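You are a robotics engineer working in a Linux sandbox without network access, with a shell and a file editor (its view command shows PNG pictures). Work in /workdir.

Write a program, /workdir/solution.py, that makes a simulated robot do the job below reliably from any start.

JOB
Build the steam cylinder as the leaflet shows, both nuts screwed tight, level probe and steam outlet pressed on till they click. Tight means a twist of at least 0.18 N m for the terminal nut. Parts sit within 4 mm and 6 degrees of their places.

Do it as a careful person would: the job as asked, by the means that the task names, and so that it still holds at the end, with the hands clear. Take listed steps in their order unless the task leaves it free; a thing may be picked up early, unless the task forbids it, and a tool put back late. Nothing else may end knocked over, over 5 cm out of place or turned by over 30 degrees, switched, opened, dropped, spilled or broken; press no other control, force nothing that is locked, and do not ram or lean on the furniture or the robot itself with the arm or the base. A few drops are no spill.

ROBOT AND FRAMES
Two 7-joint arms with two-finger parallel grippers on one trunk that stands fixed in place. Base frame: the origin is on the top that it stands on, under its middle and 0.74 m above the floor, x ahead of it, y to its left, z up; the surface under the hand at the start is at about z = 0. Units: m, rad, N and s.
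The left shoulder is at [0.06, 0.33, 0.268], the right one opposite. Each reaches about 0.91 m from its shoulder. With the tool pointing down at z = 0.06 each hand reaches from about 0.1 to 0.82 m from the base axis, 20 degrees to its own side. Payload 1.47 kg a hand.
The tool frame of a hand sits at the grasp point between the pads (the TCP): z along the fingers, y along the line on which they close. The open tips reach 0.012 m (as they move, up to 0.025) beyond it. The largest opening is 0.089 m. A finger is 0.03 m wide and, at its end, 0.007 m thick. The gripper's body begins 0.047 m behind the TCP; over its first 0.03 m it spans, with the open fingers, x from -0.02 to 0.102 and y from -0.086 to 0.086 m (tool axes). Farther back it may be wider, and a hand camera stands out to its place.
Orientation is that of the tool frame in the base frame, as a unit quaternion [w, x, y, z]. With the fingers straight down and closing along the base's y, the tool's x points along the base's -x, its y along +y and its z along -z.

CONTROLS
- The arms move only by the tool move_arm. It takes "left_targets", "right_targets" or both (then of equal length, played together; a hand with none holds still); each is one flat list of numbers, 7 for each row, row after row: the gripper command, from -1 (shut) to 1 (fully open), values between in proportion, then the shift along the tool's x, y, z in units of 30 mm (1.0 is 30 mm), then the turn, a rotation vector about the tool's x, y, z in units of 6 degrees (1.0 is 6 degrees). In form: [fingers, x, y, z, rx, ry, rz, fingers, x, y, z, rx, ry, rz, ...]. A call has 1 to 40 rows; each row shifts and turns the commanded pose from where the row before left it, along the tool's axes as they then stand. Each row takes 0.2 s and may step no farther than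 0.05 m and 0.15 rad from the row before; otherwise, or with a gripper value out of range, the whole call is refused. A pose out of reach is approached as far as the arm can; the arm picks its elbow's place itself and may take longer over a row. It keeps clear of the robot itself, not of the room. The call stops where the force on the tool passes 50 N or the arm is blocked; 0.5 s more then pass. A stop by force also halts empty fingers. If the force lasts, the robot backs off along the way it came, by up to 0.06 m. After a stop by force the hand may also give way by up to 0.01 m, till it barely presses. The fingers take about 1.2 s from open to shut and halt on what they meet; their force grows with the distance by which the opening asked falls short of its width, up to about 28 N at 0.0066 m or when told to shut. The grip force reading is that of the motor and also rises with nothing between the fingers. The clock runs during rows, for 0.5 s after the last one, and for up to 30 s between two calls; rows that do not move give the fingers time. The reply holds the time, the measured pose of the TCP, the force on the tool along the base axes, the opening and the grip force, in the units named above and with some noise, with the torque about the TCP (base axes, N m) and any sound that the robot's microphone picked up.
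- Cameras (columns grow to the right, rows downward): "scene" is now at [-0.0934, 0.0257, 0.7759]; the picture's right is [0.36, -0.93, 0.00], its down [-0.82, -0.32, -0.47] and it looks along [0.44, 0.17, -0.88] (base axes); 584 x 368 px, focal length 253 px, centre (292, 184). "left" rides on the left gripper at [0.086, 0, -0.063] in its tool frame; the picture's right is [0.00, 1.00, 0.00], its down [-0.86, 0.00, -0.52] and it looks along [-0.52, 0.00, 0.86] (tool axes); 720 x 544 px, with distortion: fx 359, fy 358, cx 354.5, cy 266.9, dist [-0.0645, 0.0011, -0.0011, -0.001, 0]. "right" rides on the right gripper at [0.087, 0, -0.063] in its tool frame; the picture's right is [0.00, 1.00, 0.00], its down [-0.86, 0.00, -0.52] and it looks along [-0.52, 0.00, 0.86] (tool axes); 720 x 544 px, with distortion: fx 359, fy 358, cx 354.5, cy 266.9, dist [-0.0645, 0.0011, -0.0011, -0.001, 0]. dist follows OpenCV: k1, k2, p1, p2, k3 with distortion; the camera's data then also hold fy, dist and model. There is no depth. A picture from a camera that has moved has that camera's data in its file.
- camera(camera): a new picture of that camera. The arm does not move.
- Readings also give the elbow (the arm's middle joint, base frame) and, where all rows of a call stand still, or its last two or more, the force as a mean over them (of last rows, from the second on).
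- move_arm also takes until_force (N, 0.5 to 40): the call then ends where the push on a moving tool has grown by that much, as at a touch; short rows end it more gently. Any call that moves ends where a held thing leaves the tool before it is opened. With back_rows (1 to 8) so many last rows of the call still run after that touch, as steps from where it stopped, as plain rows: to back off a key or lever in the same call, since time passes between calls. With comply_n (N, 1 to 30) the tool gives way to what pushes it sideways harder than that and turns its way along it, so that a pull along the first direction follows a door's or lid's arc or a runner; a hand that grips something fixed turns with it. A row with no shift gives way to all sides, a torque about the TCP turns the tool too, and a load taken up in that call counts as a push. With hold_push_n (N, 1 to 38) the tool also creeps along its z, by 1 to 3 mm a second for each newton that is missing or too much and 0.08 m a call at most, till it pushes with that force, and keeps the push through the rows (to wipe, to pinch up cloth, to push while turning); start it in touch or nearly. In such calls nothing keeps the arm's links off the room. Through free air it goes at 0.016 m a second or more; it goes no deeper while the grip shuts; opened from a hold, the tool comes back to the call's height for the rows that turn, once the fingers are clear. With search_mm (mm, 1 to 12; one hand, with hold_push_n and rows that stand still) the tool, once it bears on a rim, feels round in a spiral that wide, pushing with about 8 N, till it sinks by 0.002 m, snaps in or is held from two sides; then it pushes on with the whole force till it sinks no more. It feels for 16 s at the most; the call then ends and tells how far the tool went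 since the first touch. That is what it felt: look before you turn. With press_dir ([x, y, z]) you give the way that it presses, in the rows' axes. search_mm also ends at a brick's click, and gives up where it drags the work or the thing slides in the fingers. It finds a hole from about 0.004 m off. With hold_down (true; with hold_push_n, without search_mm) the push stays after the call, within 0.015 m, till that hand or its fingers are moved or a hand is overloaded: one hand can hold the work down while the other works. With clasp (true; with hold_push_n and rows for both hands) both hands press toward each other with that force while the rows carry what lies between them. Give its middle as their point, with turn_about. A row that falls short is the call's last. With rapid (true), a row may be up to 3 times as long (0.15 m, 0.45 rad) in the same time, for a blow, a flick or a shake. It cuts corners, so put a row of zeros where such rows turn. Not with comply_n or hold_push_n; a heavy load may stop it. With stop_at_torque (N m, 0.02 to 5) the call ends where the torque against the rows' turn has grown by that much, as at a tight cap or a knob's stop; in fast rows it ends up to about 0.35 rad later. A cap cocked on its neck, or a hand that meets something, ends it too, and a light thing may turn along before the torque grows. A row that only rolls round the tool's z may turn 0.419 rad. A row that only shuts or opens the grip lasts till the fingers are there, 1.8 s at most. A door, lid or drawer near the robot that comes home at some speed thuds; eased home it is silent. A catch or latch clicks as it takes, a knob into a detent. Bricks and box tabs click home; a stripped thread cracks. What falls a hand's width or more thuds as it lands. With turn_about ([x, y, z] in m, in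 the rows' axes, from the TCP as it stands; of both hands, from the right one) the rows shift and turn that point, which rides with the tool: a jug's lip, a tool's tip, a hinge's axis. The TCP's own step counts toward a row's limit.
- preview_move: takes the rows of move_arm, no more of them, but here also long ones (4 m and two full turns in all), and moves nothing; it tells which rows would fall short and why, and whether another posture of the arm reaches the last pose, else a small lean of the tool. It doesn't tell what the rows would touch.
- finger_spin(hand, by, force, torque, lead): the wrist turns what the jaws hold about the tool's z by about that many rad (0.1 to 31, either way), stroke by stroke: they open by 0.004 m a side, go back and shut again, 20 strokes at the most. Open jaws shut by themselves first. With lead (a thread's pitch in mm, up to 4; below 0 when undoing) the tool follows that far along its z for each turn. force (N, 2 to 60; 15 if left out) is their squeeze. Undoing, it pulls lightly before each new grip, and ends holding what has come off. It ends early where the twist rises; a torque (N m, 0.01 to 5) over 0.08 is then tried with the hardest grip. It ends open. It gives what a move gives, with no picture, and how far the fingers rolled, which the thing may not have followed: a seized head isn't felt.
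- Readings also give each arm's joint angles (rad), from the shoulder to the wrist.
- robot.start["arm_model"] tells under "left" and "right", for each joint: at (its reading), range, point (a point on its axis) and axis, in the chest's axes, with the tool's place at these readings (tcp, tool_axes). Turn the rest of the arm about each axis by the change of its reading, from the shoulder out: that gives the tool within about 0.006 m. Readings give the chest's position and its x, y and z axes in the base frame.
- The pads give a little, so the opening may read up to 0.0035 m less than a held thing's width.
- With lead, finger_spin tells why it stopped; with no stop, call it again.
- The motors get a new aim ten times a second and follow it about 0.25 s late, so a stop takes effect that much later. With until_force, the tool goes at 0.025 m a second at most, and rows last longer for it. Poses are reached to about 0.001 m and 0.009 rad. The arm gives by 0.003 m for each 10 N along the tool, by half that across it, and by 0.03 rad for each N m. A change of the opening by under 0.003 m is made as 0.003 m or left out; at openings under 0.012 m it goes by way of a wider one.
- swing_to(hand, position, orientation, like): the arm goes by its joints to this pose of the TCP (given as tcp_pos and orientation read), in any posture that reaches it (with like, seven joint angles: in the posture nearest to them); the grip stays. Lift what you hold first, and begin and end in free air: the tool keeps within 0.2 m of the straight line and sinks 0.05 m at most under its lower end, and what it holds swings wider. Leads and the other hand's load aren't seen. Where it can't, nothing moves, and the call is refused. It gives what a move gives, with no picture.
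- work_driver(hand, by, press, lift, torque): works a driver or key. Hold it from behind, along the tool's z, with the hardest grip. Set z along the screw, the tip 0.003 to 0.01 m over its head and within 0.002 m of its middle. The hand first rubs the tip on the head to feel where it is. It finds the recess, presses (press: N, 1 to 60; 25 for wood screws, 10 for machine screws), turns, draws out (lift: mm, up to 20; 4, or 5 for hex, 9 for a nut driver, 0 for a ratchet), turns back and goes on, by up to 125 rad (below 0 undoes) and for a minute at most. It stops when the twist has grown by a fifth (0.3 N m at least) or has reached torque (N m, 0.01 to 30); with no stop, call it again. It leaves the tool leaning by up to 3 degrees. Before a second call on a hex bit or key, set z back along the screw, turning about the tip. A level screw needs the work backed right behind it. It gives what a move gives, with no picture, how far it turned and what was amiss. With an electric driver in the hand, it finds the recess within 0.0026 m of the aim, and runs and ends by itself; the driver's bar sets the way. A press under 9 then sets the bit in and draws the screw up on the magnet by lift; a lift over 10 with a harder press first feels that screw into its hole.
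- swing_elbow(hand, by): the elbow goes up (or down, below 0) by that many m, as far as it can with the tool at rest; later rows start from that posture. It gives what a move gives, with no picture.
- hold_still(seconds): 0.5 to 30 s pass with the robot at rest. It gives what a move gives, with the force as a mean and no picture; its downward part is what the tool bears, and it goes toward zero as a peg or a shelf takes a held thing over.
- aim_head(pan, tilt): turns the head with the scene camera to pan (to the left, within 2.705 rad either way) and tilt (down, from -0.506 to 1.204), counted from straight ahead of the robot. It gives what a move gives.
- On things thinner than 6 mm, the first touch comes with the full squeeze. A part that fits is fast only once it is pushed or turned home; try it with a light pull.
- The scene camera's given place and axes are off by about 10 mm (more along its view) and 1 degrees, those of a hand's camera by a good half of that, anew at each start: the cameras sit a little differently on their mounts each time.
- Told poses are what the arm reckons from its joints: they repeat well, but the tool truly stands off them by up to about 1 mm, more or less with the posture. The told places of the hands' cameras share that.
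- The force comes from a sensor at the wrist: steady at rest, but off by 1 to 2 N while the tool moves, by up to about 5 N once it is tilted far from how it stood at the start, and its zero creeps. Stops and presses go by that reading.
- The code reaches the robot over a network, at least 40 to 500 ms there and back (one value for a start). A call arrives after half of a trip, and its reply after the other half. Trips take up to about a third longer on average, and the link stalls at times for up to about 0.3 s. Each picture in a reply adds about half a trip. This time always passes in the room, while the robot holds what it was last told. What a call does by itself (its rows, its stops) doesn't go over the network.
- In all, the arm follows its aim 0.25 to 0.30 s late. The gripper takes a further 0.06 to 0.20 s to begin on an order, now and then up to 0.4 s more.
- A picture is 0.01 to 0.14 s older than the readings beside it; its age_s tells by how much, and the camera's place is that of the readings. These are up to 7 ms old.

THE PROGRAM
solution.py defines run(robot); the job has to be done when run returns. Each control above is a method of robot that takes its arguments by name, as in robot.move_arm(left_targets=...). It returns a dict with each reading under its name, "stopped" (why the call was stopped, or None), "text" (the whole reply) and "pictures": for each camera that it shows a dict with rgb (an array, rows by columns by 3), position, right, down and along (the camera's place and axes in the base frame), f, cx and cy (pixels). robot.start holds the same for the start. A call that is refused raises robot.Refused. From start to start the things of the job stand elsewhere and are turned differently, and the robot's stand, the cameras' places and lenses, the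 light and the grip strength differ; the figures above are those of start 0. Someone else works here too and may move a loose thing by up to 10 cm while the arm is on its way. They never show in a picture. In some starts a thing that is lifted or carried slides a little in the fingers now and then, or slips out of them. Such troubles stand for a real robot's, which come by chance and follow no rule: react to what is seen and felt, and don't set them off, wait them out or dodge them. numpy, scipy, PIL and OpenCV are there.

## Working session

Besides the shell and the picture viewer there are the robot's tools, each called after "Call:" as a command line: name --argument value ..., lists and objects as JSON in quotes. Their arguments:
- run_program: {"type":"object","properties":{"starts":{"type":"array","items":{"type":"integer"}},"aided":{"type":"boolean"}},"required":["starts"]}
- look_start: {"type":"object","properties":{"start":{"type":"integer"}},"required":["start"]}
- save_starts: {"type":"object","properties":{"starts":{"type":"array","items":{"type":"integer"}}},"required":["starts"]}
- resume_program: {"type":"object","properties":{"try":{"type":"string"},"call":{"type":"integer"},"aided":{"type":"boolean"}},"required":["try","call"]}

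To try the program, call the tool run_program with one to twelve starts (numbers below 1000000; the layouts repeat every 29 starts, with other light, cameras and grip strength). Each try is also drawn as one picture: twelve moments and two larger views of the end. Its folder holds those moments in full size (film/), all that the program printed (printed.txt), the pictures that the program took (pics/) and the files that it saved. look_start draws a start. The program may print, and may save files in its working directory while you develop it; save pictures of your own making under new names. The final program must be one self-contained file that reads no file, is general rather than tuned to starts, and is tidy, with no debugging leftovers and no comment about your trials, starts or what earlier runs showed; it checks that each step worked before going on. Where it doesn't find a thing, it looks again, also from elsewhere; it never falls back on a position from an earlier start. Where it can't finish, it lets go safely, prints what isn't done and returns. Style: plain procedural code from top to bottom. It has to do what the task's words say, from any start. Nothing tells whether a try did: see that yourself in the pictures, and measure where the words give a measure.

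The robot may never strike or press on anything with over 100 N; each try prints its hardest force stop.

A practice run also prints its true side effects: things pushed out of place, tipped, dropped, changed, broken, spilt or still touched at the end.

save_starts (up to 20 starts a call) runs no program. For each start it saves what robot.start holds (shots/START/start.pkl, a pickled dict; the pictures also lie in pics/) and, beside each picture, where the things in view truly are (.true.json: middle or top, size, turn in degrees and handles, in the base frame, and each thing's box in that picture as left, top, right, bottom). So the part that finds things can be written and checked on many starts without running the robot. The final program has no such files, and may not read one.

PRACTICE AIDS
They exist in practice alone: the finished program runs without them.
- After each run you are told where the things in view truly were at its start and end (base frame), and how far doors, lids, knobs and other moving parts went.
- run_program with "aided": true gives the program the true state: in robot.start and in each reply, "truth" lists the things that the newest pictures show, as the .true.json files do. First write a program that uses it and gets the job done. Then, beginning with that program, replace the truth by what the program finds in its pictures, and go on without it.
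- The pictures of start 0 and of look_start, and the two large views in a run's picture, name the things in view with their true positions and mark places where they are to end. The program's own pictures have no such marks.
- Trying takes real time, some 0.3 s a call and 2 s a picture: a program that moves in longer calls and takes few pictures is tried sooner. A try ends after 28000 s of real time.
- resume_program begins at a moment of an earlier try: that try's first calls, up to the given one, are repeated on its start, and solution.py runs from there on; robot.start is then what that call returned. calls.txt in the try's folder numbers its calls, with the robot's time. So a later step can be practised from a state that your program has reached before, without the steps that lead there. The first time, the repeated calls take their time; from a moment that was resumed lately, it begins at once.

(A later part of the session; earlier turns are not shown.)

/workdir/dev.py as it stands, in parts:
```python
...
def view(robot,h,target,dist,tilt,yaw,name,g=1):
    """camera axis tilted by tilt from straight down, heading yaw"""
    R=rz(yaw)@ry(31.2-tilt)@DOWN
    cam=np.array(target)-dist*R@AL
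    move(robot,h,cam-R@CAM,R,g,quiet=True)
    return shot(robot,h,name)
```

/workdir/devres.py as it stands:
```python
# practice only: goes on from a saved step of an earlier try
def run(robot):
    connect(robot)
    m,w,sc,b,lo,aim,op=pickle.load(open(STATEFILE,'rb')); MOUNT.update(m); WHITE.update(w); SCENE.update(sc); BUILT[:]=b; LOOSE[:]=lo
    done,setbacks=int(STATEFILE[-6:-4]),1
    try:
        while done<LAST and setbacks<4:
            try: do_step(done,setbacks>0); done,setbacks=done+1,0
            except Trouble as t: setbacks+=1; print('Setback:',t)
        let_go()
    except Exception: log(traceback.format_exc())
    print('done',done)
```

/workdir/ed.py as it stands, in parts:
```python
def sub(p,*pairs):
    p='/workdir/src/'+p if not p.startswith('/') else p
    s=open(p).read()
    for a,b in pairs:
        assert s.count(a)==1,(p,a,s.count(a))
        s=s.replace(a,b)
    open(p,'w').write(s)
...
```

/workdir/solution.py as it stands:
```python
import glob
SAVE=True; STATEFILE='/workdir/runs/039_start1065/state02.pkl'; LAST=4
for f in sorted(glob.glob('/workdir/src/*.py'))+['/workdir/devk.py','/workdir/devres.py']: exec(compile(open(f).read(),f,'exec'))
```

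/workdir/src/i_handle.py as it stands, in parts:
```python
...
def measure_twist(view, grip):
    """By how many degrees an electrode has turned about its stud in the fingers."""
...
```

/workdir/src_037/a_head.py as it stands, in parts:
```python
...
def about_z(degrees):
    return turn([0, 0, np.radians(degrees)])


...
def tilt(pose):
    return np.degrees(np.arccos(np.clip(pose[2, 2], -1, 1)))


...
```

```bash
cd /workdir; cat src/h_move.py src/i_handle.py
```

```text
# ---------------------------------------------------------------- getting about

PARKING = {"left": hand_pose((0.3, 0.55, 0.33), 180), "right": hand_pose((0.3, -0.52, 0.33), 180)}
HELD = {}  # the grasp by which a hand holds a part


def riding(hand):
    """Points of the hand and of what it holds, in the tool's frame."""
    return load_points(HELD[hand]) if hand in HELD else hand_shape(0.018)["points"]


def has_hold(hand, grasp):
    return abs(reading(hand, "gripper_width") - grasp["width"]) < 0.0035


def check_hold(hand):
    if hand in HELD and not has_hold(hand, HELD[hand]):
        raise Trouble("the %s has slipped" % HELD[hand]["kind"])


def creep(hand, goal, force=8, step=0.005):
    """Moves slowly and stops at a touch. True if the way was free."""
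    stopped = move(hand, goal, step, until_force=force)["stopped"]
    check_hold(hand)
    return not stopped


def glide(hand, goal, force=8):
    """Moves slowly along a way that should be free."""
    if not creep(hand, goal, force):
        raise Trouble("the %s hand met something on its way" % hand)


def whole_room():
    """The obstacles for brisk moves. They include the room over the cylinder, where a part may just have been set."""
    return obstacles() + [shape([tube(62, 133, 1000 * OVER_STUDS)], SCENE["shell"])]


def is_free(hand, pose, room, margin):
    """Whether the hand, with its load or at any opening, stays margin away from the room and twice that above it."""
    pose = shift(z=-2 * margin) @ pose
    if hand not in HELD:
        return is_clear(hand_shape(FULL_OPENING, 0), pose, room, margin)
    return (is_clear(hand_shape(HELD[hand]["width"]), pose, room, margin)
            and is_clear(part_shape(HELD[hand]["kind"]), pose @ HELD[hand]["grip"], room, margin))


def hover_over(hand, tool):
    """The lowest pose straight above this one from which the way up is free."""
    room, hover = whole_room(), raised(tool, riding(hand), TRAVEL_LEVEL)
    for height in np.arange(0, hover[2, 3] - tool[2, 3], 0.015)[::-1]:
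        if not is_free(hand, shift(z=height) @ tool, room, 0.012):
            break
        hover = shift(z=height) @ tool
    return hover


def is_at(hand, goal):
    return is_near(AIM[hand], goal, 0.0005, 0.1)


def go_straight(hand, goal):
    """Moves briskly to goal if the straight way is free and in reach. True if the hand is there."""
    if not is_at(hand, goal):
        room = whole_room()
        if not (all(is_free(hand, pose, room, 0.006) for pose in poses_between(AIM[hand], goal, 0.02)[1:-1]) and reachable(hand, goal)):
            return False
        move(hand, goal)
        check_hold(hand)
    return True


def keeps_posture(hand, goal):
    """Whether all joints turn smoothly on the straight way to goal."""
    joints = [reading(hand, "joint angles")] + [posture(hand, pose) for pose in poses_between(AIM[hand], goal, 0.03)]
    return all(angles is not None for angles in joints) and abs(np.diff(joints, axis=0)).max() < 0.5


def travel(hand, goal):
    """Swings to goal; where that is refused, by way of a pose halfway there. True if the hand is there."""
    half = shift(*(goal - AIM[hand])[:3, 3] / 2)
    stops = [raised(pose, riding(hand), TRAVEL_LEVEL) for pose in (inverse(half) @ goal, half @ AIM[hand])]
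    arrived = swing(hand, goal) or any(swing(hand, stop) and swing(hand, goal) for stop in stops)
    check_hold(hand)
    return arrived


def rise(hand):
    """Rises slowly while things are near; a part that catches on its way up gets a second pull."""
    hover = hover_over(hand, AIM[hand])
    if not (is_at(hand, hover) or creep(hand, hover, 15)):
        glide(hand, hover, 15)


def lift_clear(hand):
    """Rises until the hand and its load are above everything on the board."""
    rise(hand)
    if not any(go_straight(hand, top) for top in tops(hand, AIM[hand], riding(hand))):
        raise Trouble("the %s hand cannot rise" % hand)


def park(hand):
    if not is_at(hand, PARKING[hand]):
        lift_clear(hand)
        if not travel(hand, PARKING[hand]):
            raise Trouble("the %s hand cannot get out of the way" % hand)


def approach(hand, goal, opening):
    """Brings the hand to goal from above, with this opening. False if the arm cannot get there."""
    park(other_hand(hand))
    rise(hand)
    hover = hover_over(hand, goal)
    if not (np.linalg.norm((AIM[hand] - goal)[:2, 3]) < 0.09 and keeps_posture(hand, hover) and go_straight(hand, hover)):
        lift_clear(hand)
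        if not any(travel(hand, top) and go_straight(hand, hover) for top in islice(tops(hand, goal, riding(hand)), 3)):
            return False
    if opening != OPENING[hand]:
        jaws(hand, opening)
    if not is_at(hand, goal):
        if not reachable(hand, goal):
            return False
        glide(hand, goal)
    return True


# ---------------------------------------------------------------- looking round

CAMERA = (0.086, 0, -0.063)  # in the tool's frame
OVERVIEW_LINES = {"left": (0.26, 0.12), "right": (-0.22, -0.04)}
OVERVIEWS = ((0.36, 0, -20), (0.28, 180, -10), (0.4, 90, -10))  # x, yaw and lean of the hand, one for each round
SEARCH_ORDER = ("electrode", "strainer", "lid", "gasket", "bar", "outlet", "probe", "washer", "nut")


def views_from(hand, tools):
    return [look(hand) for tool in tools if approach(hand, tool, FULL_OPENING)]


def overview(hand, x, yaw, lean):
    return views_from(hand, [hand_pose((x, y, 0.31), yaw, lean) for y in OVERVIEW_LINES[hand]])


def views_round_shell(hand):
    place = SCENE["shell"][:2, 3]
    return views_from(hand, [hand_pose((*place, 0.28), outward_heading(hand, place) + roll) for roll in (45, 135, 225, 315)])


def get_bearings():
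    """Finds the shell, the board and the leaflet, and measures how both cameras sit. Gives the views of the board."""
    BUILT[:] = [dict(solid) for solid in SOLIDS["shell"]]
    for viewpoint in OVERVIEWS:
        views = []
        for hand in HANDS:
            far_views = overview(hand, *viewpoint)
            MOUNT[hand] = np.eye(4)
            if not views:
                _, SCENE["shell"] = find_shell(far_views)
            round_views = views_round_shell(hand)
            if len(round_views) < 3 or calibrate(hand, round_views, far_views) < SURE:
                break
            views += far_views
        else:
            find_leaflet(views)
            return views
    raise Trouble("the cylinder shell was not found")


def close_views(point, without=None):
    """Two views of the point from near by and from different sides, as far as the arms allow."""
    room, views = obstacles(without), []
    options = [(hand, hand_pose(point, yaw, lean) @ shift(z=-distance), distance)
               for hand, yaw, lean, distance in product(HANDS, range(0, 360, 45), (0, -20), (0.12, 0.2, 0.28))]
    for hand, tool, _ in sorted(options, key=lambda option: strain(*option[:2]) + 15 * option[2]):
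        if views and (hand != views[0]["hand"] or tool[:3, 1] @ views[0]["tool"][:3, 1] > 0.2
                      or np.linalg.norm(apply(tool - views[0]["tool"], CAMERA)[:2]) < 0.08):
            continue
        hidden = any(hidden_by(solid, apply(inverse(pose), [point + 0.006 * UP]), apply(inverse(pose) @ tool, CAMERA))[0]
                     for solids, pose in bodies(without) for solid in solids)
        opened = hand_shape(FULL_OPENING)
        if not hidden and is_clear(opened, shift(z=-0.02) @ tool, room, 0.012) and in_reach(hand, tool, opened["points"], room):
            views += views_from(hand, [tool])
            if len(views) == 2:
                break
    return views


def inspect(part):
    """Looks closely at a part and notes how it lies. False if it is not there."""
    point, points = middle(**part), apply(part["pose"], part_shape(part["kind"])["points"])
    views = close_views(point, part) or close_views(points[np.argmax(points[:, 2])], part)
    score, pose = identify(views, part["kind"], point, 0.014, part)
    if score > PLAUSIBLE:
        if part["kind"] in FLAT and tilt(pose) > 90:
            pose = pose @ shift(z=top_of(SOLIDS[part["kind"]][0])) @ about_y(180)
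        gap = support_gap(part["kind"], pose)
        part["pose"] = shift(z=-gap) @ pose if abs(gap) < 0.003 and not hangs(part["kind"], pose) else pose
    return score > PLAUSIBLE


def is_new(part):
    """Whether the part lies neither where a known one does nor on the seat of its twin."""
    known = [middle(other["kind"], other["pose"]) for other in LOOSE]
    known += [apply(SCENE["shell"], np.array(step[1:4]) / 1000) for step in STEPS if step[0] == part["kind"] and step[2]]
    return all(np.linalg.norm((place - middle(part["kind"], part["pose"]))[:2]) > 0.014 for place in known)


def note_parts(views, kind, count, urgent):
    """Notes up to count parts of this kind; it looks closely at those that are doubtful or urgent."""
    for score, pose in leads(views, kind, count):
        part = {"kind": kind, "pose": pose}
        if is_new(part) and ((score > SURE and not urgent) or inspect(part)) and is_new(part):
            LOOSE.append(part)
            count -= 1
            if not count:
                break


def take_stock(kinds, views=None):
    """Finds where these parts lie, looking again from elsewhere, and into the shell, for any that is missing."""
    LOOSE.clear()
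    for attempt, viewpoint in enumerate(OVERVIEWS):
        if attempt or not views:
            views = [view for hand in HANDS for view in overview(hand, *viewpoint)]
        if attempt:
            views += views_round_shell(HANDS[attempt % 2])
        for kind in SEARCH_ORDER:
            if missing := kinds.count(kind) - sum(part["kind"] == kind for part in LOOSE):
                note_parts(views, kind, missing, kind == kinds[0])
        if len(LOOSE) == len(kinds):
            break


def review_cylinder(views, others):
    """Measures anew where the cylinder stands."""
    _, SCENE["shell"] = refine(views, BUILT, SCENE["shell"], (1, 1, 0.5, 0.01, 0.01, 0.5), others, SCENE["shell"])


def review_pins(views, others):
    """Measures anew how the pins in the cylinder lean."""
    for pin in BUILT:
        if pin["name"] in PINS and not pin.get("held"):
            rest = [solid for solid in BUILT if solid is not pin]
            score, pose = follow(views, [pin], SCENE["shell"], 0.006, (1, 1, 0.01, 0.01, 0.01, 0.01), others + [(rest, SCENE["shell"])])
            if score > PLAUSIBLE:
                pin["centre"] = apply(inverse(SCENE["shell"]) @ pose, pin["centre"])


# ---------------------------------------------------------------- handling a part

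def come_down_on(part, grasp):
    """Brings the open fingers round the part, after a last look. False if the arm cannot get there."""
    hand, kind = grasp["hand"], part["kind"]
    near = grasp["tool"] @ shift(z=-0.045) if hangs(**part) else shift(z=0.045) @ grasp["tool"]
    if not approach(hand, near, grasp["opening"]) or not reachable(hand, grasp["tool"]):
        FAILED.append((hand, grasp["tool"]))
        return False
    score, pose = follow([look(hand)], SOLIDS[kind], part["pose"], 0.005, (1.5, 1.5, 0.01, 0.01, 0.01, 0.01), bodies(part))
    if score < 0.6 * PLAUSIBLE:
        raise Trouble("the %s is no longer where it was" % kind)
    grasp["tool"] = pose @ inverse(part["pose"]) @ grasp["tool"]
    creep(hand, shift(z=-0.0007) @ grasp["tool"], 4, 0.004)
    if AIM[hand][2, 3] > grasp["tool"][2, 3] + 0.003:
        FAILED.append((hand, grasp["tool"]))
        raise Trouble("the fingers met something on their way to the %s" % kind)
    return True


def pick(part, grasp):
    """Takes the part. False if the arm cannot get there."""
    hand = grasp["hand"]
    if not come_down_on(part, grasp):
        return False
    jaws(hand, 0)
    if not has_hold(hand, grasp):
        jaws(hand, grasp["opening"])
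        FAILED.append((hand, grasp["tool"]))
        raise Trouble("the fingers missed the %s" % part["kind"])
    across, _, along = apply(inverse(tool_pose(hand)), grasp["tool"][:3, 3])
    HELD[hand] = dict(grasp, planned=grasp["grip"], grip=shift(across, 0, along) @ grasp["grip"])
    LOOSE[:] = [other for other in LOOSE if other is not part]
    if is_hooked(part):  # up off the stud, then out from under the rim
        creep(hand, shift(z=0.025) @ AIM[hand])
        creep(hand, shift(*0.025 * unit((part["pose"] - SCENE["shell"])[:2, 3])) @ AIM[hand])
    return True


def pick_by_plan(part, options):
    """Takes the part by the first of these plans that works out. Gives the hand and the goal."""
    return next(((grasp["hand"], goal) for grasp, goal in islice(options, 15) if pick(part, grasp)), (None, None))


def measure_twist(view, grip):
    """By how many degrees an electrode has turned about its stud in the fingers."""
    asides = nudge(np.outer(np.linspace(-0.0015, 0.0015, 11), np.r_[view["tool"][:3, 1], 0, 0, 0]))

    def match(angle):
        pose = view["tool"] @ grip @ about_z(angle)
        points, normals = outline(view, [PLATE_TOP], pose, [(SOLIDS["electrode"][:2], pose)])
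        return agreement(view, "sharp", project(view, points, asides @ pose), normals).sum(axis=1).max() / (len(points) + 5)

    return max(range(-25, 26), key=lambda angle: match(angle) - 0.01 * abs(angle))


def measure_grip(view, grasp):
    """How the part sits in the fingers; it may have slid down. An electrode, seen edge on, shows only its twist."""
    if grasp["kind"] == "electrode":
        return grasp["grip"] @ about_z(measure_twist(view, grasp["grip"]))
    solids, others = SOLIDS[grasp["kind"]], bodies()
    pad = view["tool"] @ grasp["pad"]
    level_pad = pad @ about_y(lean_of(pad))
    fits = []
    for slide in np.arange(0, 0.016, 0.003):
        _, pose = scan([view], solids, shift(z=-slide) @ view["tool"] @ grasp["planned"], 0.0015, others, level_pad[:3, 1:3].T)
        score, pose = refine([view], solids, pose, (0.002, 0.4, 1, 0.3, 0.002, 1.5), others, level_pad)
        fits.append((score - 4 * slide, pose))
    score, pose = best(fits)
    return inverse(view["tool"]) @ pose if score > PLAUSIBLE else grasp["planned"]


def present(hand, goal, height):
    """Brings the held part this high above the goal. Gives the view from there and the tool's pose at the goal."""
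    grasp = HELD[hand]
    for tool in islice(placements(dict(grasp, grip=grasp["planned"]), goal, obstacles()), 8):
        if approach(hand, shift(z=height) @ tool, 0) and reachable(hand, tool):
            view = look(hand)
            grasp["grip"] = measure_grip(view, grasp)
            return view, tool @ grasp["planned"] @ inverse(grasp["grip"])
        FAILED.append((hand, tool))
    raise Trouble("the %s cannot be brought to its place in this grip" % grasp["kind"])


def release(hand):
    jaws(hand, HELD.pop(hand)["width"] + 0.007)
    rise(hand)


def lay_down(hand, spot):
    """Lays the held part on the board. Gives it as a loose part."""
    _, tool = present(hand, spot, 0.03)
    glide(hand, shift(z=0.015) @ tool)
    fingers_free = raised(shift(z=-0.002) @ tool, hand_shape(HELD[hand]["width"])["points"], BOARD_TOP + GROUND_GAP)
    creep(hand, fingers_free, 3, 0.002)
    part = {"kind": HELD[hand]["kind"], "pose": spot["pose"]}
    LOOSE.insert(0, part)
    release(hand)
    return part


def make_room(part, seat):
    """Looks closely at a part that is in the way of gripping this one, and lays it aside. True if the way is then free."""
    for other in sorted(LOOSE, key=lambda other: np.linalg.norm(middle(**other) - middle(**part)))[1:3]:
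        if any(plans(part, seat, obstacles(part, other))) and inspect(other):
            kind, room = other["kind"], obstacles(other)
            spots = [spot for part_tilt in STAGES.get(kind, (0,)) for spot in free_spots(kind, part_tilt, room)
                     if np.linalg.norm(middle(kind, spot["pose"]) - middle(**part)) > 0.14]
            hand, spot = pick_by_plan(other, transfers(kind, other["pose"], spots, room, (ROOMY, TIGHT)))
            if hand:
                lay_down(hand, spot)
                break
    return any(plans(part, seat, obstacles(part)))


def draw_out(part):
    """Draws a part that cannot be gripped where it lies into the open, with a light press on its top. True if it did."""
    kind = part["kind"]
    if kind in ("gasket", "lid", "electrode") or (kind == "strainer" and tilt(part["pose"]) < 45):
        return False
    for hand, start, end, pose in islice(drags(kind, part["pose"], obstacles(part)), 4):
        if approach(hand, shift(z=0.02) @ start, 0) and reachable(hand, start) and reachable(hand, end):
            if not creep(hand, shift(z=-0.008) @ start, 2, 0.002):
                down = (AIM[hand][:3, :3].T @ -UP).tolist()
                move(hand, shift(*(end - start)[:3, 3]) @ AIM[hand], 0.004, hold_push_n=3, press_dir=down)
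                part["pose"] = pose
            move(hand, shift(z=0.02) @ AIM[hand], 0.005)
            return True
    return False


def let_go():
    """Puts back whatever is still between the fingers, and lifts the hands clear."""
    for hand, grasp in list(HELD.items()):
        with suppress(Trouble):
            grasp["width"], tool = jaws(hand, 0), grasp["tool"] @ grasp["planned"] @ inverse(grasp["grip"])
            if grasp["width"] > 0.002 and approach(hand, shift(z=0.06) @ tool, 0):
                creep(hand, shift(z=-0.002) @ tool, 4, 0.003)
        release(hand)
    for hand in HANDS:
        lift_clear(hand)
```

```bash
cd /workdir; cat src/j_build.py; cat build.py; cat loader.py
```

```text
# ---------------------------------------------------------------- the steps of the leaflet

MOST_SETBACKS = 8  # in one step


def place_of(step):
    """The part's pose in the cylinder's frame."""
    return shift(*np.array(step[1:4]) / 1000) @ about_z(step[4])


def seat_of(step):
    """The goal at which the part is let go."""
    lean = {"electrode": 42, "probe": 36, "outlet": 36}.get(step[0], 8)
    return goal_at(step[0], SCENE["shell"] @ shift(z=LET_GO.get(step[0], 0)) @ place_of(step), -lean, lean)


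def gates(step):
    """Where the part's bottom has to be when it meets each of its guides, in the base frame."""
    reach = 0.06 if step[0] in ("bar", "lid") else 0.01
    for name in GUIDES[step[0]]:
        guides = [solid for solid in BUILT if solid["name"] == name
                  and np.linalg.norm((solid["centre"] - place_of(step)[:3, 3])[:2]) < reach]
        yield apply(SCENE["shell"], [*np.mean([solid["centre"][:2] for solid in guides], axis=0), top_of(guides[0])])


def sink(hand, gate, level):
    """Lowers the tool from a gate's level to this one, feeling for the way in where the part catches. True if it gets in."""
    def gets_below(height):
        creep(hand, shift(z=min(0, level - 0.002 - AIM[hand][2, 3])) @ AIM[hand], 7, 0.003)
        return tool_pose(hand)[2, 3] < height

    start, inside = AIM[hand], max(gate - 0.0075, level + 0.003)
    if HELD[hand]["kind"] != "electrode":
        if gets_below(level + 0.0025):
            return True
        move(hand, AIM[hand], hold_push_n=8, search_mm=4, press_dir=(AIM[hand][:3, :3].T @ -UP).tolist())
        return gets_below(inside)
    # An electrode would turn in the fingers if it were dragged, so it is lifted between tries.
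    for x, y in ((0, 0.002), (0, -0.002), (0.002, 0), (-0.002, 0), (0, 0)):
        if gets_below(inside):
            return True
        move(hand, shift(z=start[2, 3] - AIM[hand][2, 3]) @ AIM[hand], 0.005)
        move(hand, shift(x, y) @ start)
    return False


def thread_in(hand, gate_tools, seated_tool):
    """Lowers the held part past each of its guides in turn. True if it reaches its seat."""
    creep(hand, shift(z=0.005) @ gate_tools[0], 4)
    settle(hand, gate_tools[0], HELD[hand]["grip"][:3, 3])
    for above, below in zip(gate_tools, gate_tools[1:]):
        if not (sink(hand, above[2, 3], below[2, 3] + 0.006) and creep(hand, shift(*(below - above)[:2, 3]) @ AIM[hand], 10)):
            return False
    return sink(hand, gate_tools[-1][2, 3], seated_tool[2, 3])


def insert(hand, step):
    """Lowers the held part into its seat and lets it go."""
    for _ in range(3):
        seat, before = seat_of(step), SCENE["shell"]
        view, tool = present(hand, seat, next(gates(step))[2] - seat["pose"][2, 3] + HOVER.get(step[0], 0.022))
        grip = HELD[hand]["grip"]
        review_cylinder([view], [(SOLIDS[step[0]], view["tool"] @ grip)])
        tool = SCENE["shell"] @ inverse(before) @ tool
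        if thread_in(hand, [shift(*(gate - (tool @ grip)[:3, 3])) @ tool for gate in gates(step)], tool):
            release(hand)
            return
        glide(hand, shift(z=view["tool"][2, 3] - AIM[hand][2, 3]) @ AIM[hand], 15)
    raise Trouble("the %s does not go into its place" % step[0])


def find_seated(step):
    """Looks for the step's part in its place, home or not. Gives its pose, or None."""
    kind, home = step[0], SCENE["shell"] @ place_of(step)
    views, others = close_views(np.r_[home[:2, 3], 0.19]), bodies()
    if not views:
        return None
    fits = [follow(views, SOLIDS[kind], shift(z=height) @ home, 0.005, (1.5, 1.5, 1.5, 2, 2, 2), others)
            for height in np.arange(0, LET_GO.get(kind, 0) + 0.002, 0.003)]
    score, pose = best(by_colour(views, kind, fit, others) for fit in fits)
    others = [(SOLIDS[kind], pose)] if score > SURE else []
    review_cylinder(views, others)
    review_pins(views, others)
    return pose if score > SURE else None


def is_home(step, pose):
    """Whether no point of the part stands much above its place."""
    points = part_shape(step[0])["points"]
    return pose is not None and (apply(pose, points) - apply(place_of(step), points))[:, 2].max() < 0.0045


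def note_built(step, pose):
    """Adds the part to the cylinder. Its pins stand where they were measured, until the lid holds them."""
    for pin in BUILT:
        if step[0] == "lid" and pin["name"] in PINS:
            pin.update(centre=np.r_[np.round(pin["centre"][:2] / 0.05) * 0.05, pin["centre"][2]], held=True)
    for solid in SOLIDS[step[0]]:
        built = dict(placed(solid, place_of(step)), edges=solid["round"])
        if solid["name"] in PINS:
            built["centre"][:2] = apply(inverse(SCENE["shell"]) @ pose, solid["centre"])[:2]
        BUILT.append(built)


def tighten(pose):
    """Runs the nut down its stud until it takes the torque."""
    nut, room = {"kind": "nut", "pose": shift(*pose[:3, 3])}, obstacles()
    grip_point = pose[:3, 3] + (finger_reach(NUT_WIDTH) + 0.001) * UP
    options = [(hand, hand_pose(grip_point, outward_heading(hand, pose[:3, 3]) + roll - 180)) for hand in HANDS for roll in (75, 105)]
    for hand, tool in sorted(options, key=lambda option: strain(*option)):
        grasp = {"hand": hand, "tool": tool, "opening": NUT_WIDTH + 0.014}
        if in_reach(hand, tool, riding(hand), room) and come_down_on(nut, grasp):
            break
    else:
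        FAILED.clear()
        raise Trouble("no hand can turn the nut")
    start, turned = AIM[hand], 0
    for _ in range(5):
        reply = call("finger_spin", hand=hand, by=15, force=15, torque=TIGHT_TORQUE, lead=1000 * PITCH)
        AIM[hand], OPENING[hand] = tool_pose(hand), reading(hand, "gripper_width")
        turned += reply["fingers rolled"]
        if reply["stopped"]:
            break
        move(hand, shift(z=-min(turned * PITCH / (2 * np.pi), LET_GO["nut"])) @ start)
    jaws(hand, grasp["opening"])
    lift_clear(hand)
    if "torque" not in (reply["stopped"] or ""):
        raise Trouble("the nut did not get tight")


def press_home(kind, pose):
    """Presses on the part's top with the shut fingers until it clicks."""
    room, top = obstacles(), apply(pose, UP * max(map(top_of, SOLIDS[kind])))
    options = [(hand, hand_pose(top + finger_reach(0) * UP, yaw)) for hand in HANDS for yaw in range(0, 360, 45)]
    for hand, tool in sorted(options, key=lambda option: strain(*option)):
        if in_reach(hand, tool, riding(hand), room) and approach(hand, shift(z=0.03) @ tool, 0):
            break
    else:
        raise Trouble("no hand can press the %s" % kind)
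    glide(hand, shift(z=0.008) @ tool)
    settle(hand, tool)
    free, force = np.array(reading(hand, "wrist_force")), np.zeros(3)
    creep(hand, shift(z=-0.04) @ AIM[hand], 4, 0.002)
    for _ in range(40):
        stopped = move(hand, shift(*(0.00015 * force[:2]), -0.0025) @ AIM[hand], stop_at_torque=5)["stopped"]
        force = reading(hand, "wrist_force") - free
        if CLICKS or stopped or force[2] > 46:
            break
    move(hand, shift(z=0.02) @ tool_pose(hand), 0.005)
    lift_clear(hand)
    if not CLICKS:
        raise Trouble("the %s did not click" % kind)


def in_cylinder(part):
    return np.linalg.norm((part["pose"] - SCENE["shell"])[:2, 3]) < 0.08


def bring_to_seat(step):
    """Takes a part of the step's kind to its seat, laying it down on the way where it needs another grip."""
    kind = step[0]
    part = min((part for part in LOOSE if part["kind"] == kind), key=lambda part: (not in_cylinder(part), tilt(part["pose"])), default=None)
    for _ in range(6):
        if part is None or not (in_cylinder(part) or inspect(part)):
            raise Trouble("the %s was not found" % kind)
        seat = seat_of(step)
        hand, goal = pick_by_plan(part, plans(part, seat, obstacles(part)))
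        if goal is seat:
            insert(hand, step)
            return
        if hand:
            part = lay_down(hand, goal)
        elif not (make_room(part, seat) or draw_out(part)):
            break
    FAILED.clear()
    raise Trouble("no way was found to grip the %s" % kind)


def do_step(index, after_trouble):
    """Does one step of the leaflet. After trouble, it first finds out how things now stand."""
    step, kind, pose = STEPS[index], STEPS[index][0], None
    if after_trouble:
        let_go()
        pose = find_seated(step)
        take_stock([later[0] for later in STEPS[index + (pose is not None):]])
        if pose is not None and kind not in ("nut", "probe", "outlet") and not is_home(step, pose):
            LOOSE.append({"kind": kind, "pose": pose})
            pose = None
    if pose is None:
        CLICKS.clear()
        bring_to_seat(step)
        pose = find_seated(step)
    if pose is not None and kind == "nut":
        tighten(pose)
        pose = find_seated(step)
    if pose is not None and kind in ("probe", "outlet") and not (CLICKS and is_home(step, pose)):
        CLICKS.clear()
        press_home(kind, pose)
        pose = find_seated(step)
    if not is_home(step, pose):
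        raise Trouble("the %s does not sit in its place" % kind)
    note_built(step, pose)
    FAILED.clear()


def run(robot):
    connect(robot)
    done, setbacks, views = 0, 0, None
    while done < len(STEPS) and setbacks < MOST_SETBACKS:
        try:
            if views is None:
                views = get_bearings()
                take_stock([step[0] for step in STEPS], views)
            do_step(done, setbacks > 0)
            done, setbacks = done + 1, 0
        except Trouble as trouble:
            setbacks += 1
            print("Setback:", trouble)
    with suppress(Trouble):
        let_go()
    for hand in HANDS:
        with suppress(Trouble):
            park(hand)
    print("Not done: " + ", ".join(step[0] for step in STEPS[done:]) if STEPS[done:] else "The steam cylinder is built.")
import glob,re
s='\n\n\n'.join(open(f).read().strip('\n') for f in sorted(glob.glob('/workdir/src/*.py')))+'\n'
open('/workdir/final.py','w').write(s)
import glob
SAVE=True
for f in sorted(glob.glob('/workdir/src/*.py'))+['/workdir/devk.py']: exec(compile(open(f).read(),f,'exec'))
```

```bash
cd /workdir; cat ed.py; python3 - <<'E'
from ed import sub
sub('i_handle.py',('''    if grasp["kind"] == "electrode":
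        return grasp["grip"] @ about_z(measure_twist(view, grasp["grip"]))
''','''    if grasp["kind"] == "electrode":
        upright = tilt(view["tool"] @ grasp["grip"]) < 45
        return grasp["grip"] @ about_z(measure_twist(view, grasp["grip"]) if upright else 0)
'''))
E
grep -n "upright = " -B3 -A3 src/i_handle.py; cat allmock.sh; cp -r src src_041; (bash allmock.sh > allmock.out 2>&1 &) ; sleep 5; cat devk.py
```

```text
def sub(p,*pairs):
    p='/workdir/src/'+p if not p.startswith('/') else p
    s=open(p).read()
    for a,b in pairs:
        assert s.count(a)==1,(p,a,s.count(a))
        s=s.replace(a,b)
    open(p,'w').write(s)
def redef(p,name,new):
    """replaces a top level function"""
    import re
    p='/workdir/src/'+p; s=open(p).read()
    i=s.index('def %s('%name); m=re.search(r'\n\n\n(?=\S)',s[i:]); j=i+m.start() if m else len(s)
    s=s[:i]+new.strip('\n')+s[j:] if new.strip() else s[:i].rstrip('\n')+s[j:]
    open(p,'w').write(s.rstrip('\n')+'\n')
59-def measure_grip(view, grasp):
60-    """How the part sits in the fingers; it may have slid down. An electrode, seen edge on, shows only its twist."""
61-    if grasp["kind"] == "electrode":
62:        upright = tilt(view["tool"] @ grasp["grip"]) < 45
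63-        return grasp["grip"] @ about_z(measure_twist(view, grasp["grip"]) if upright else 0)
64-    solids, others = SOLIDS[grasp["kind"]], bodies()
65-    pad = view["tool"] @ grasp["pad"]
seq 0 28 | xargs -P2 -I{} sh -c 'python3 mock.py {} > /tmp/mock{}.txt 2>&1'
for i in $(seq 0 28); do echo "$(tail -1 /tmp/mock$i.txt) picks $(grep -c ' w[1-9]' /tmp/mock$i.txt) $(grep -h -E 'Setback|Not done|Error' /tmp/mock$i.txt | head -2 | tr '\n' ' ')"; done
# dev logging wrapped round the solution's functions
import pickle, builtins, time, traceback
def log(*a): builtins.print(*a,file=open('log.txt','a'))
def r1(v,k=1000): return np.round(np.array(v)*k,1).tolist()
def now(): return '%6.1f %4.0f #%d'%(ROBOT['now']['time_s'],time.process_time(),NCALL[0])
PRESS=[]; NCALL=[0]; TRUTH={}; NPIC=[0]
HH={'strainer':108,'electrode':160,'bar':10,'gasket':5,'lid':24,'washer':5,'nut':14,'probe':56,'outlet':46}
def compare(kind,pose):
    c=apply(pose,[0,0,HH[kind]/2000]); ts=[t for t in TRUTH.get('last',[]) if kind in t['name']]
    o='%s %s t%.1f h%.0f'%(kind,r1(c),tilt(pose),heading(pose[:3,2] if 20<tilt(pose)<160 else pose[:3,0]))
    if not ts: return o
    t=min(ts,key=lambda t:np.linalg.norm(c-t['centre']))
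    return o+' ERR %s true t%d y%d'%(r1(c-t['centre']),t['tilt'],t['yaw'])
def wrap(name,after=None,before=None):
    f=globals()[name]
    def g(*a,**k):
        if before: before(*a,**k)
        r=f(*a,**k)
        if after: after(r,*a,**k)
        return r
    globals()[name]=g
def a_call(r,control,**k):
    NCALL[0]+=1
    if r.get('truth') and r.get('pictures'): TRUTH['last']=r['truth']
    h=k.get('hand') or k.get('camera') or ('left' if 'left_targets' in k else 'right')
    t=[l for l in r['text'].split('\n') if l.strip() and not l.startswith(('left_','right_','chest','head','time_s','left joints','right joints'))]
    t=' | '.join(t).replace('the force on the tool changed by as much as was asked; the commanded pose now lies on the row\'s line, as far along as the tool got','TOUCH')
    if control=='camera': builtins.print(now(),'camera',h,file=open('calls.log','a')); return
    line=(now(),control[:5],h[0],{a:b for a,b in k.items() if a in('until_force','hold_push_n','search_mm')} or '','p',r1(r[h+'_tcp_pos']),'y%.0f l%.0f'%(heading(tool_pose(h)[:3,1])-90,lean_of(tool_pose(h))),'q',np.round(np.degrees(r[h+'_joint angles'])).astype(int).tolist(),'F',r[h+'_wrist_force'],'w',r[h+'_gripper_width'],t[:300])
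    builtins.print(*line,file=open('calls.log','a'))
    if 'stop_at_torque' in k: PRESS[:]=PRESS[-1:]+[r[h+'_wrist_force']]; t+=' before %s'%PRESS[0]; line+=(PRESS[0],)
    if 'left the tool' in t and PICKT[1]: log(now(),'  DROP',PICKT[1]['kind'],'%.1f s after pick at'%(r['time_s']-PICKT[0]),r1(PICKT[1]['tool'][:3,3]),'now',r1(r[h+'_tcp_pos']),control,'thud' in t); return
    if 'hold_push_n' in k or 'heard' in t or control=='finger_spin' or (r['stopped'] and 'TOUCH' not in t): log('   ',*line)
wrap('call',a_call)
def a_look(v,hand):
    v['n']=NPIC[0]=NPIC[0]+1
    if SAVE: pickle.dump(dict(pic=v['lens'],hand=hand,tool=v['tool'],w=v['opening'],truth=TRUTH.get('last'),state=(MOUNT,WHITE,SCENE,BUILT,LOOSE,HELD)),open('v%03d.pkl'%v['n'],'wb'))
wrap('look',a_look)
def vs(views): return 'v'+','.join(str(v['n']) for v in views)
wrap('calibrate',lambda r,h,a,b:log(now(),'cal',h,'%.2f'%r,r1(SCENE['shell'][:3,3]),'%.1f'%heading(SCENE['shell'][:3,0]),r1(MOUNT[h][:3,3])))
wrap('take_stock',lambda r,k,v=None:log(now(),'stock',len(LOOSE),'of',len(k),' '.join('%s%s t%.0f'%(p['kind'][0],np.round(middle(p['kind'],p['pose'])[:2]*1000).astype(int).tolist(),tilt(p['pose'])) for p in LOOSE)))
LEAD=[0]
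leads0=leads
def leads(v,k,c):
    for i,(s,p) in enumerate(leads0(v,k,c)):
        if s<SURE or i>=c: log(now(),'  lead',i,vs(v),'%.2f'%s,compare(k,p))
        yield s,p
wrap('identify',lambda r,v,k,*a:len(a)<3 or log(now(),'  identify',vs(v),'%.2f'%r[0],compare(k,r[1]) if r[1] is not None else None))
def kind_of(solids): return next((k for k in HH if SOLIDS[k] is solids),None)
INSEAT=[0]
wrap('find_seated',lambda r,s:(INSEAT.__setitem__(0,0),log(now(),'  seated',SEAT[-1][0] if SEAT else None,'%.2f'%max([0]+[x[1] for x in SEAT]),None if r is None else 'dz %.1f '%((r-place_of(s))[2,3]*1000)+compare(s[0],r))),lambda s:(INSEAT.__setitem__(0,1),SEAT.clear()))
SEAT=[]
wrap('by_colour',lambda r,v,*a:INSEAT[0] and SEAT.append((vs(v),r[0])))
wrap('follow',lambda r,v,s,p,*a:kind_of(s) and not INSEAT[0] and log(now(),'  follow',vs(v),'%.2f'%r[0],'d',r1(middle(kind_of(s),r[1])-middle(kind_of(s),p)),compare(kind_of(s),r[1])))
wrap('come_down_on',lambda r,p,g:r or log(now(),'  UNREACHABLE'),lambda p,g:log(now(),'  grasp',g['hand'],'y%.0f l%.0f'%(heading(g['tool'][:3,1])-90,lean_of(g['tool'])),r1(g['tool'][:3,3]),'w',g.get('width'),'open %.4f'%g['opening'],'pad',r1(g['pad'][:3,3]) if 'pad' in g else ''))
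BEST=[]
wrap('refine',lambda r,*a:BEST.append(round(r[0],2)))
def a_grip(r,v,g):
    d=inverse(g['pad'])@r@inverse(g['planned'])@g['pad']
    log(now(),'  grip',vs([v]),max(BEST+[0]),'d',r1(d[:3,3]),r1(turn_vector(d),57.3),'w',v['opening'],compare(g['kind'],v['tool']@r),'PRIOR',compare(g['kind'],v['tool']@g['grip']).split('ERR')[-1].split('true')[0])
wrap('measure_grip',a_grip,lambda *a:BEST.clear())
wrap('review_cylinder',lambda r,v,o:log(now(),'  review',vs(v),r1(SCENE['shell'][:3,3]),'%.1f'%heading(SCENE['shell'][:3,0]),' '.join(s['name'][0]+str(r1(s['centre'][:2])) for s in BUILT if s['name'] in PINS and not s.get('held')),[t['centre'] for t in TRUTH.get('last',[]) if 'shell' in t['name']]))
wrap('sink',lambda r,h,g,l:log(now(),'  sink',r,'dz %.1f'%((tool_pose(h)[2,3]-l)*1000),'F',reading(h,'wrist_force')))
wrap('lay_down',None,lambda h,s:log(now(),'  lay down at',r1(s['pose'][:3,3]),'t%.0f'%tilt(s['pose'])))
def b_step(i,again):
    step=STEPS[i]
    pickle.dump((MOUNT,WHITE,SCENE,BUILT,LOOSE,AIM,OPENING),open('state%02d.pkl'%STEPS.index(step),'wb')); log(now(),'STEP',STEPS.index(step),step[0])
wrap('do_step',None,b_step)
def reachable(hand, goal):
    t=ROBOT["robot"].preview_move(**rows_to(hand, goal, 0.04))["text"]
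    if "every row is in reach" not in t: log(now(),'  PREVIEW',hand,r1(goal[:3,3]),'y%.0f l%.0f'%(heading(goal[:3,1])-90,lean_of(goal)),t[:300].replace('\n',' '))
    return "every row is in reach" in t
wrap('swing',lambda r,h,g:r or log(now(),'  NOSWING',h,r1(g[:3,3]),'y%.0f l%.0f'%(heading(g[:3,1])-90,lean_of(g))))
PICKT=[0,None]
wrap('pick',lambda r,p,g:PICKT.__setitem__(slice(0,2),[ROBOT['now']['time_s'],g]))
def print(*a): log(now(),'PRINT',*a); builtins.print(*a)
run0=run
def run(robot):
    try: run0(robot)
    except Exception: log(traceback.format_exc()); builtins.print('CRASH')
```

```bash
cd /workdir; sleep 540; cat allmock.out
```

```text
layout 0 robot time 1151 calls 491 cpu 20 picks 15 
layout 1 robot time 1274 calls 562 cpu 25 picks 17 
layout 2 robot time 1168 calls 495 cpu 21 picks 15 
layout 3 robot time 1169 calls 497 cpu 23 picks 15 
layout 4 robot time 1257 calls 548 cpu 35 picks 18 
layout 5 robot time 1175 calls 502 cpu 20 picks 15 
layout 6 robot time 1157 calls 492 cpu 22 picks 15 
layout 7 robot time 1238 calls 533 cpu 31 picks 17 
layout 8 robot time 1153 calls 489 cpu 22 picks 15 
layout 9 robot time 1147 calls 484 cpu 22 picks 15 
layout 10 robot time 1186 calls 507 cpu 27 picks 15 
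layout 11 robot time 1254 calls 548 cpu 35 picks 17 
layout 12 robot time 1273 calls 553 cpu 38 picks 18 
layout 13 robot time 1168 calls 496 cpu 21 picks 15 
layout 14 robot time 1163 calls 498 cpu 21 picks 15 
layout 15 robot time 1172 calls 503 cpu 22 picks 15 
layout 16 robot time 1241 calls 530 cpu 25 picks 16 
layout 17 robot time 1183 calls 507 cpu 24 picks 15 
layout 18 robot time 1229 calls 535 cpu 24 picks 16 
layout 19 robot time 1214 calls 521 cpu 39 picks 16 
layout 20 robot time 1212 calls 522 cpu 29 picks 16 
layout 21 robot time 1172 calls 503 cpu 23 picks 15 
layout 22 robot time 1132 calls 469 cpu 20 picks 14 
layout 23 robot time 1167 calls 502 cpu 23 picks 15 
layout 24 robot time 1144 calls 485 cpu 22 picks 15 
layout 25 robot time 1211 calls 520 cpu 24 picks 16 
layout 26 robot time 1164 calls 500 cpu 23 picks 15 
layout 27 robot time 1156 calls 490 cpu 23 picks 15 
layout 28 robot time 1155 calls 489 cpu 23 picks 15 
```

```bash
cd /workdir; cp loader.py solution.py
```

```text
(no output)
```

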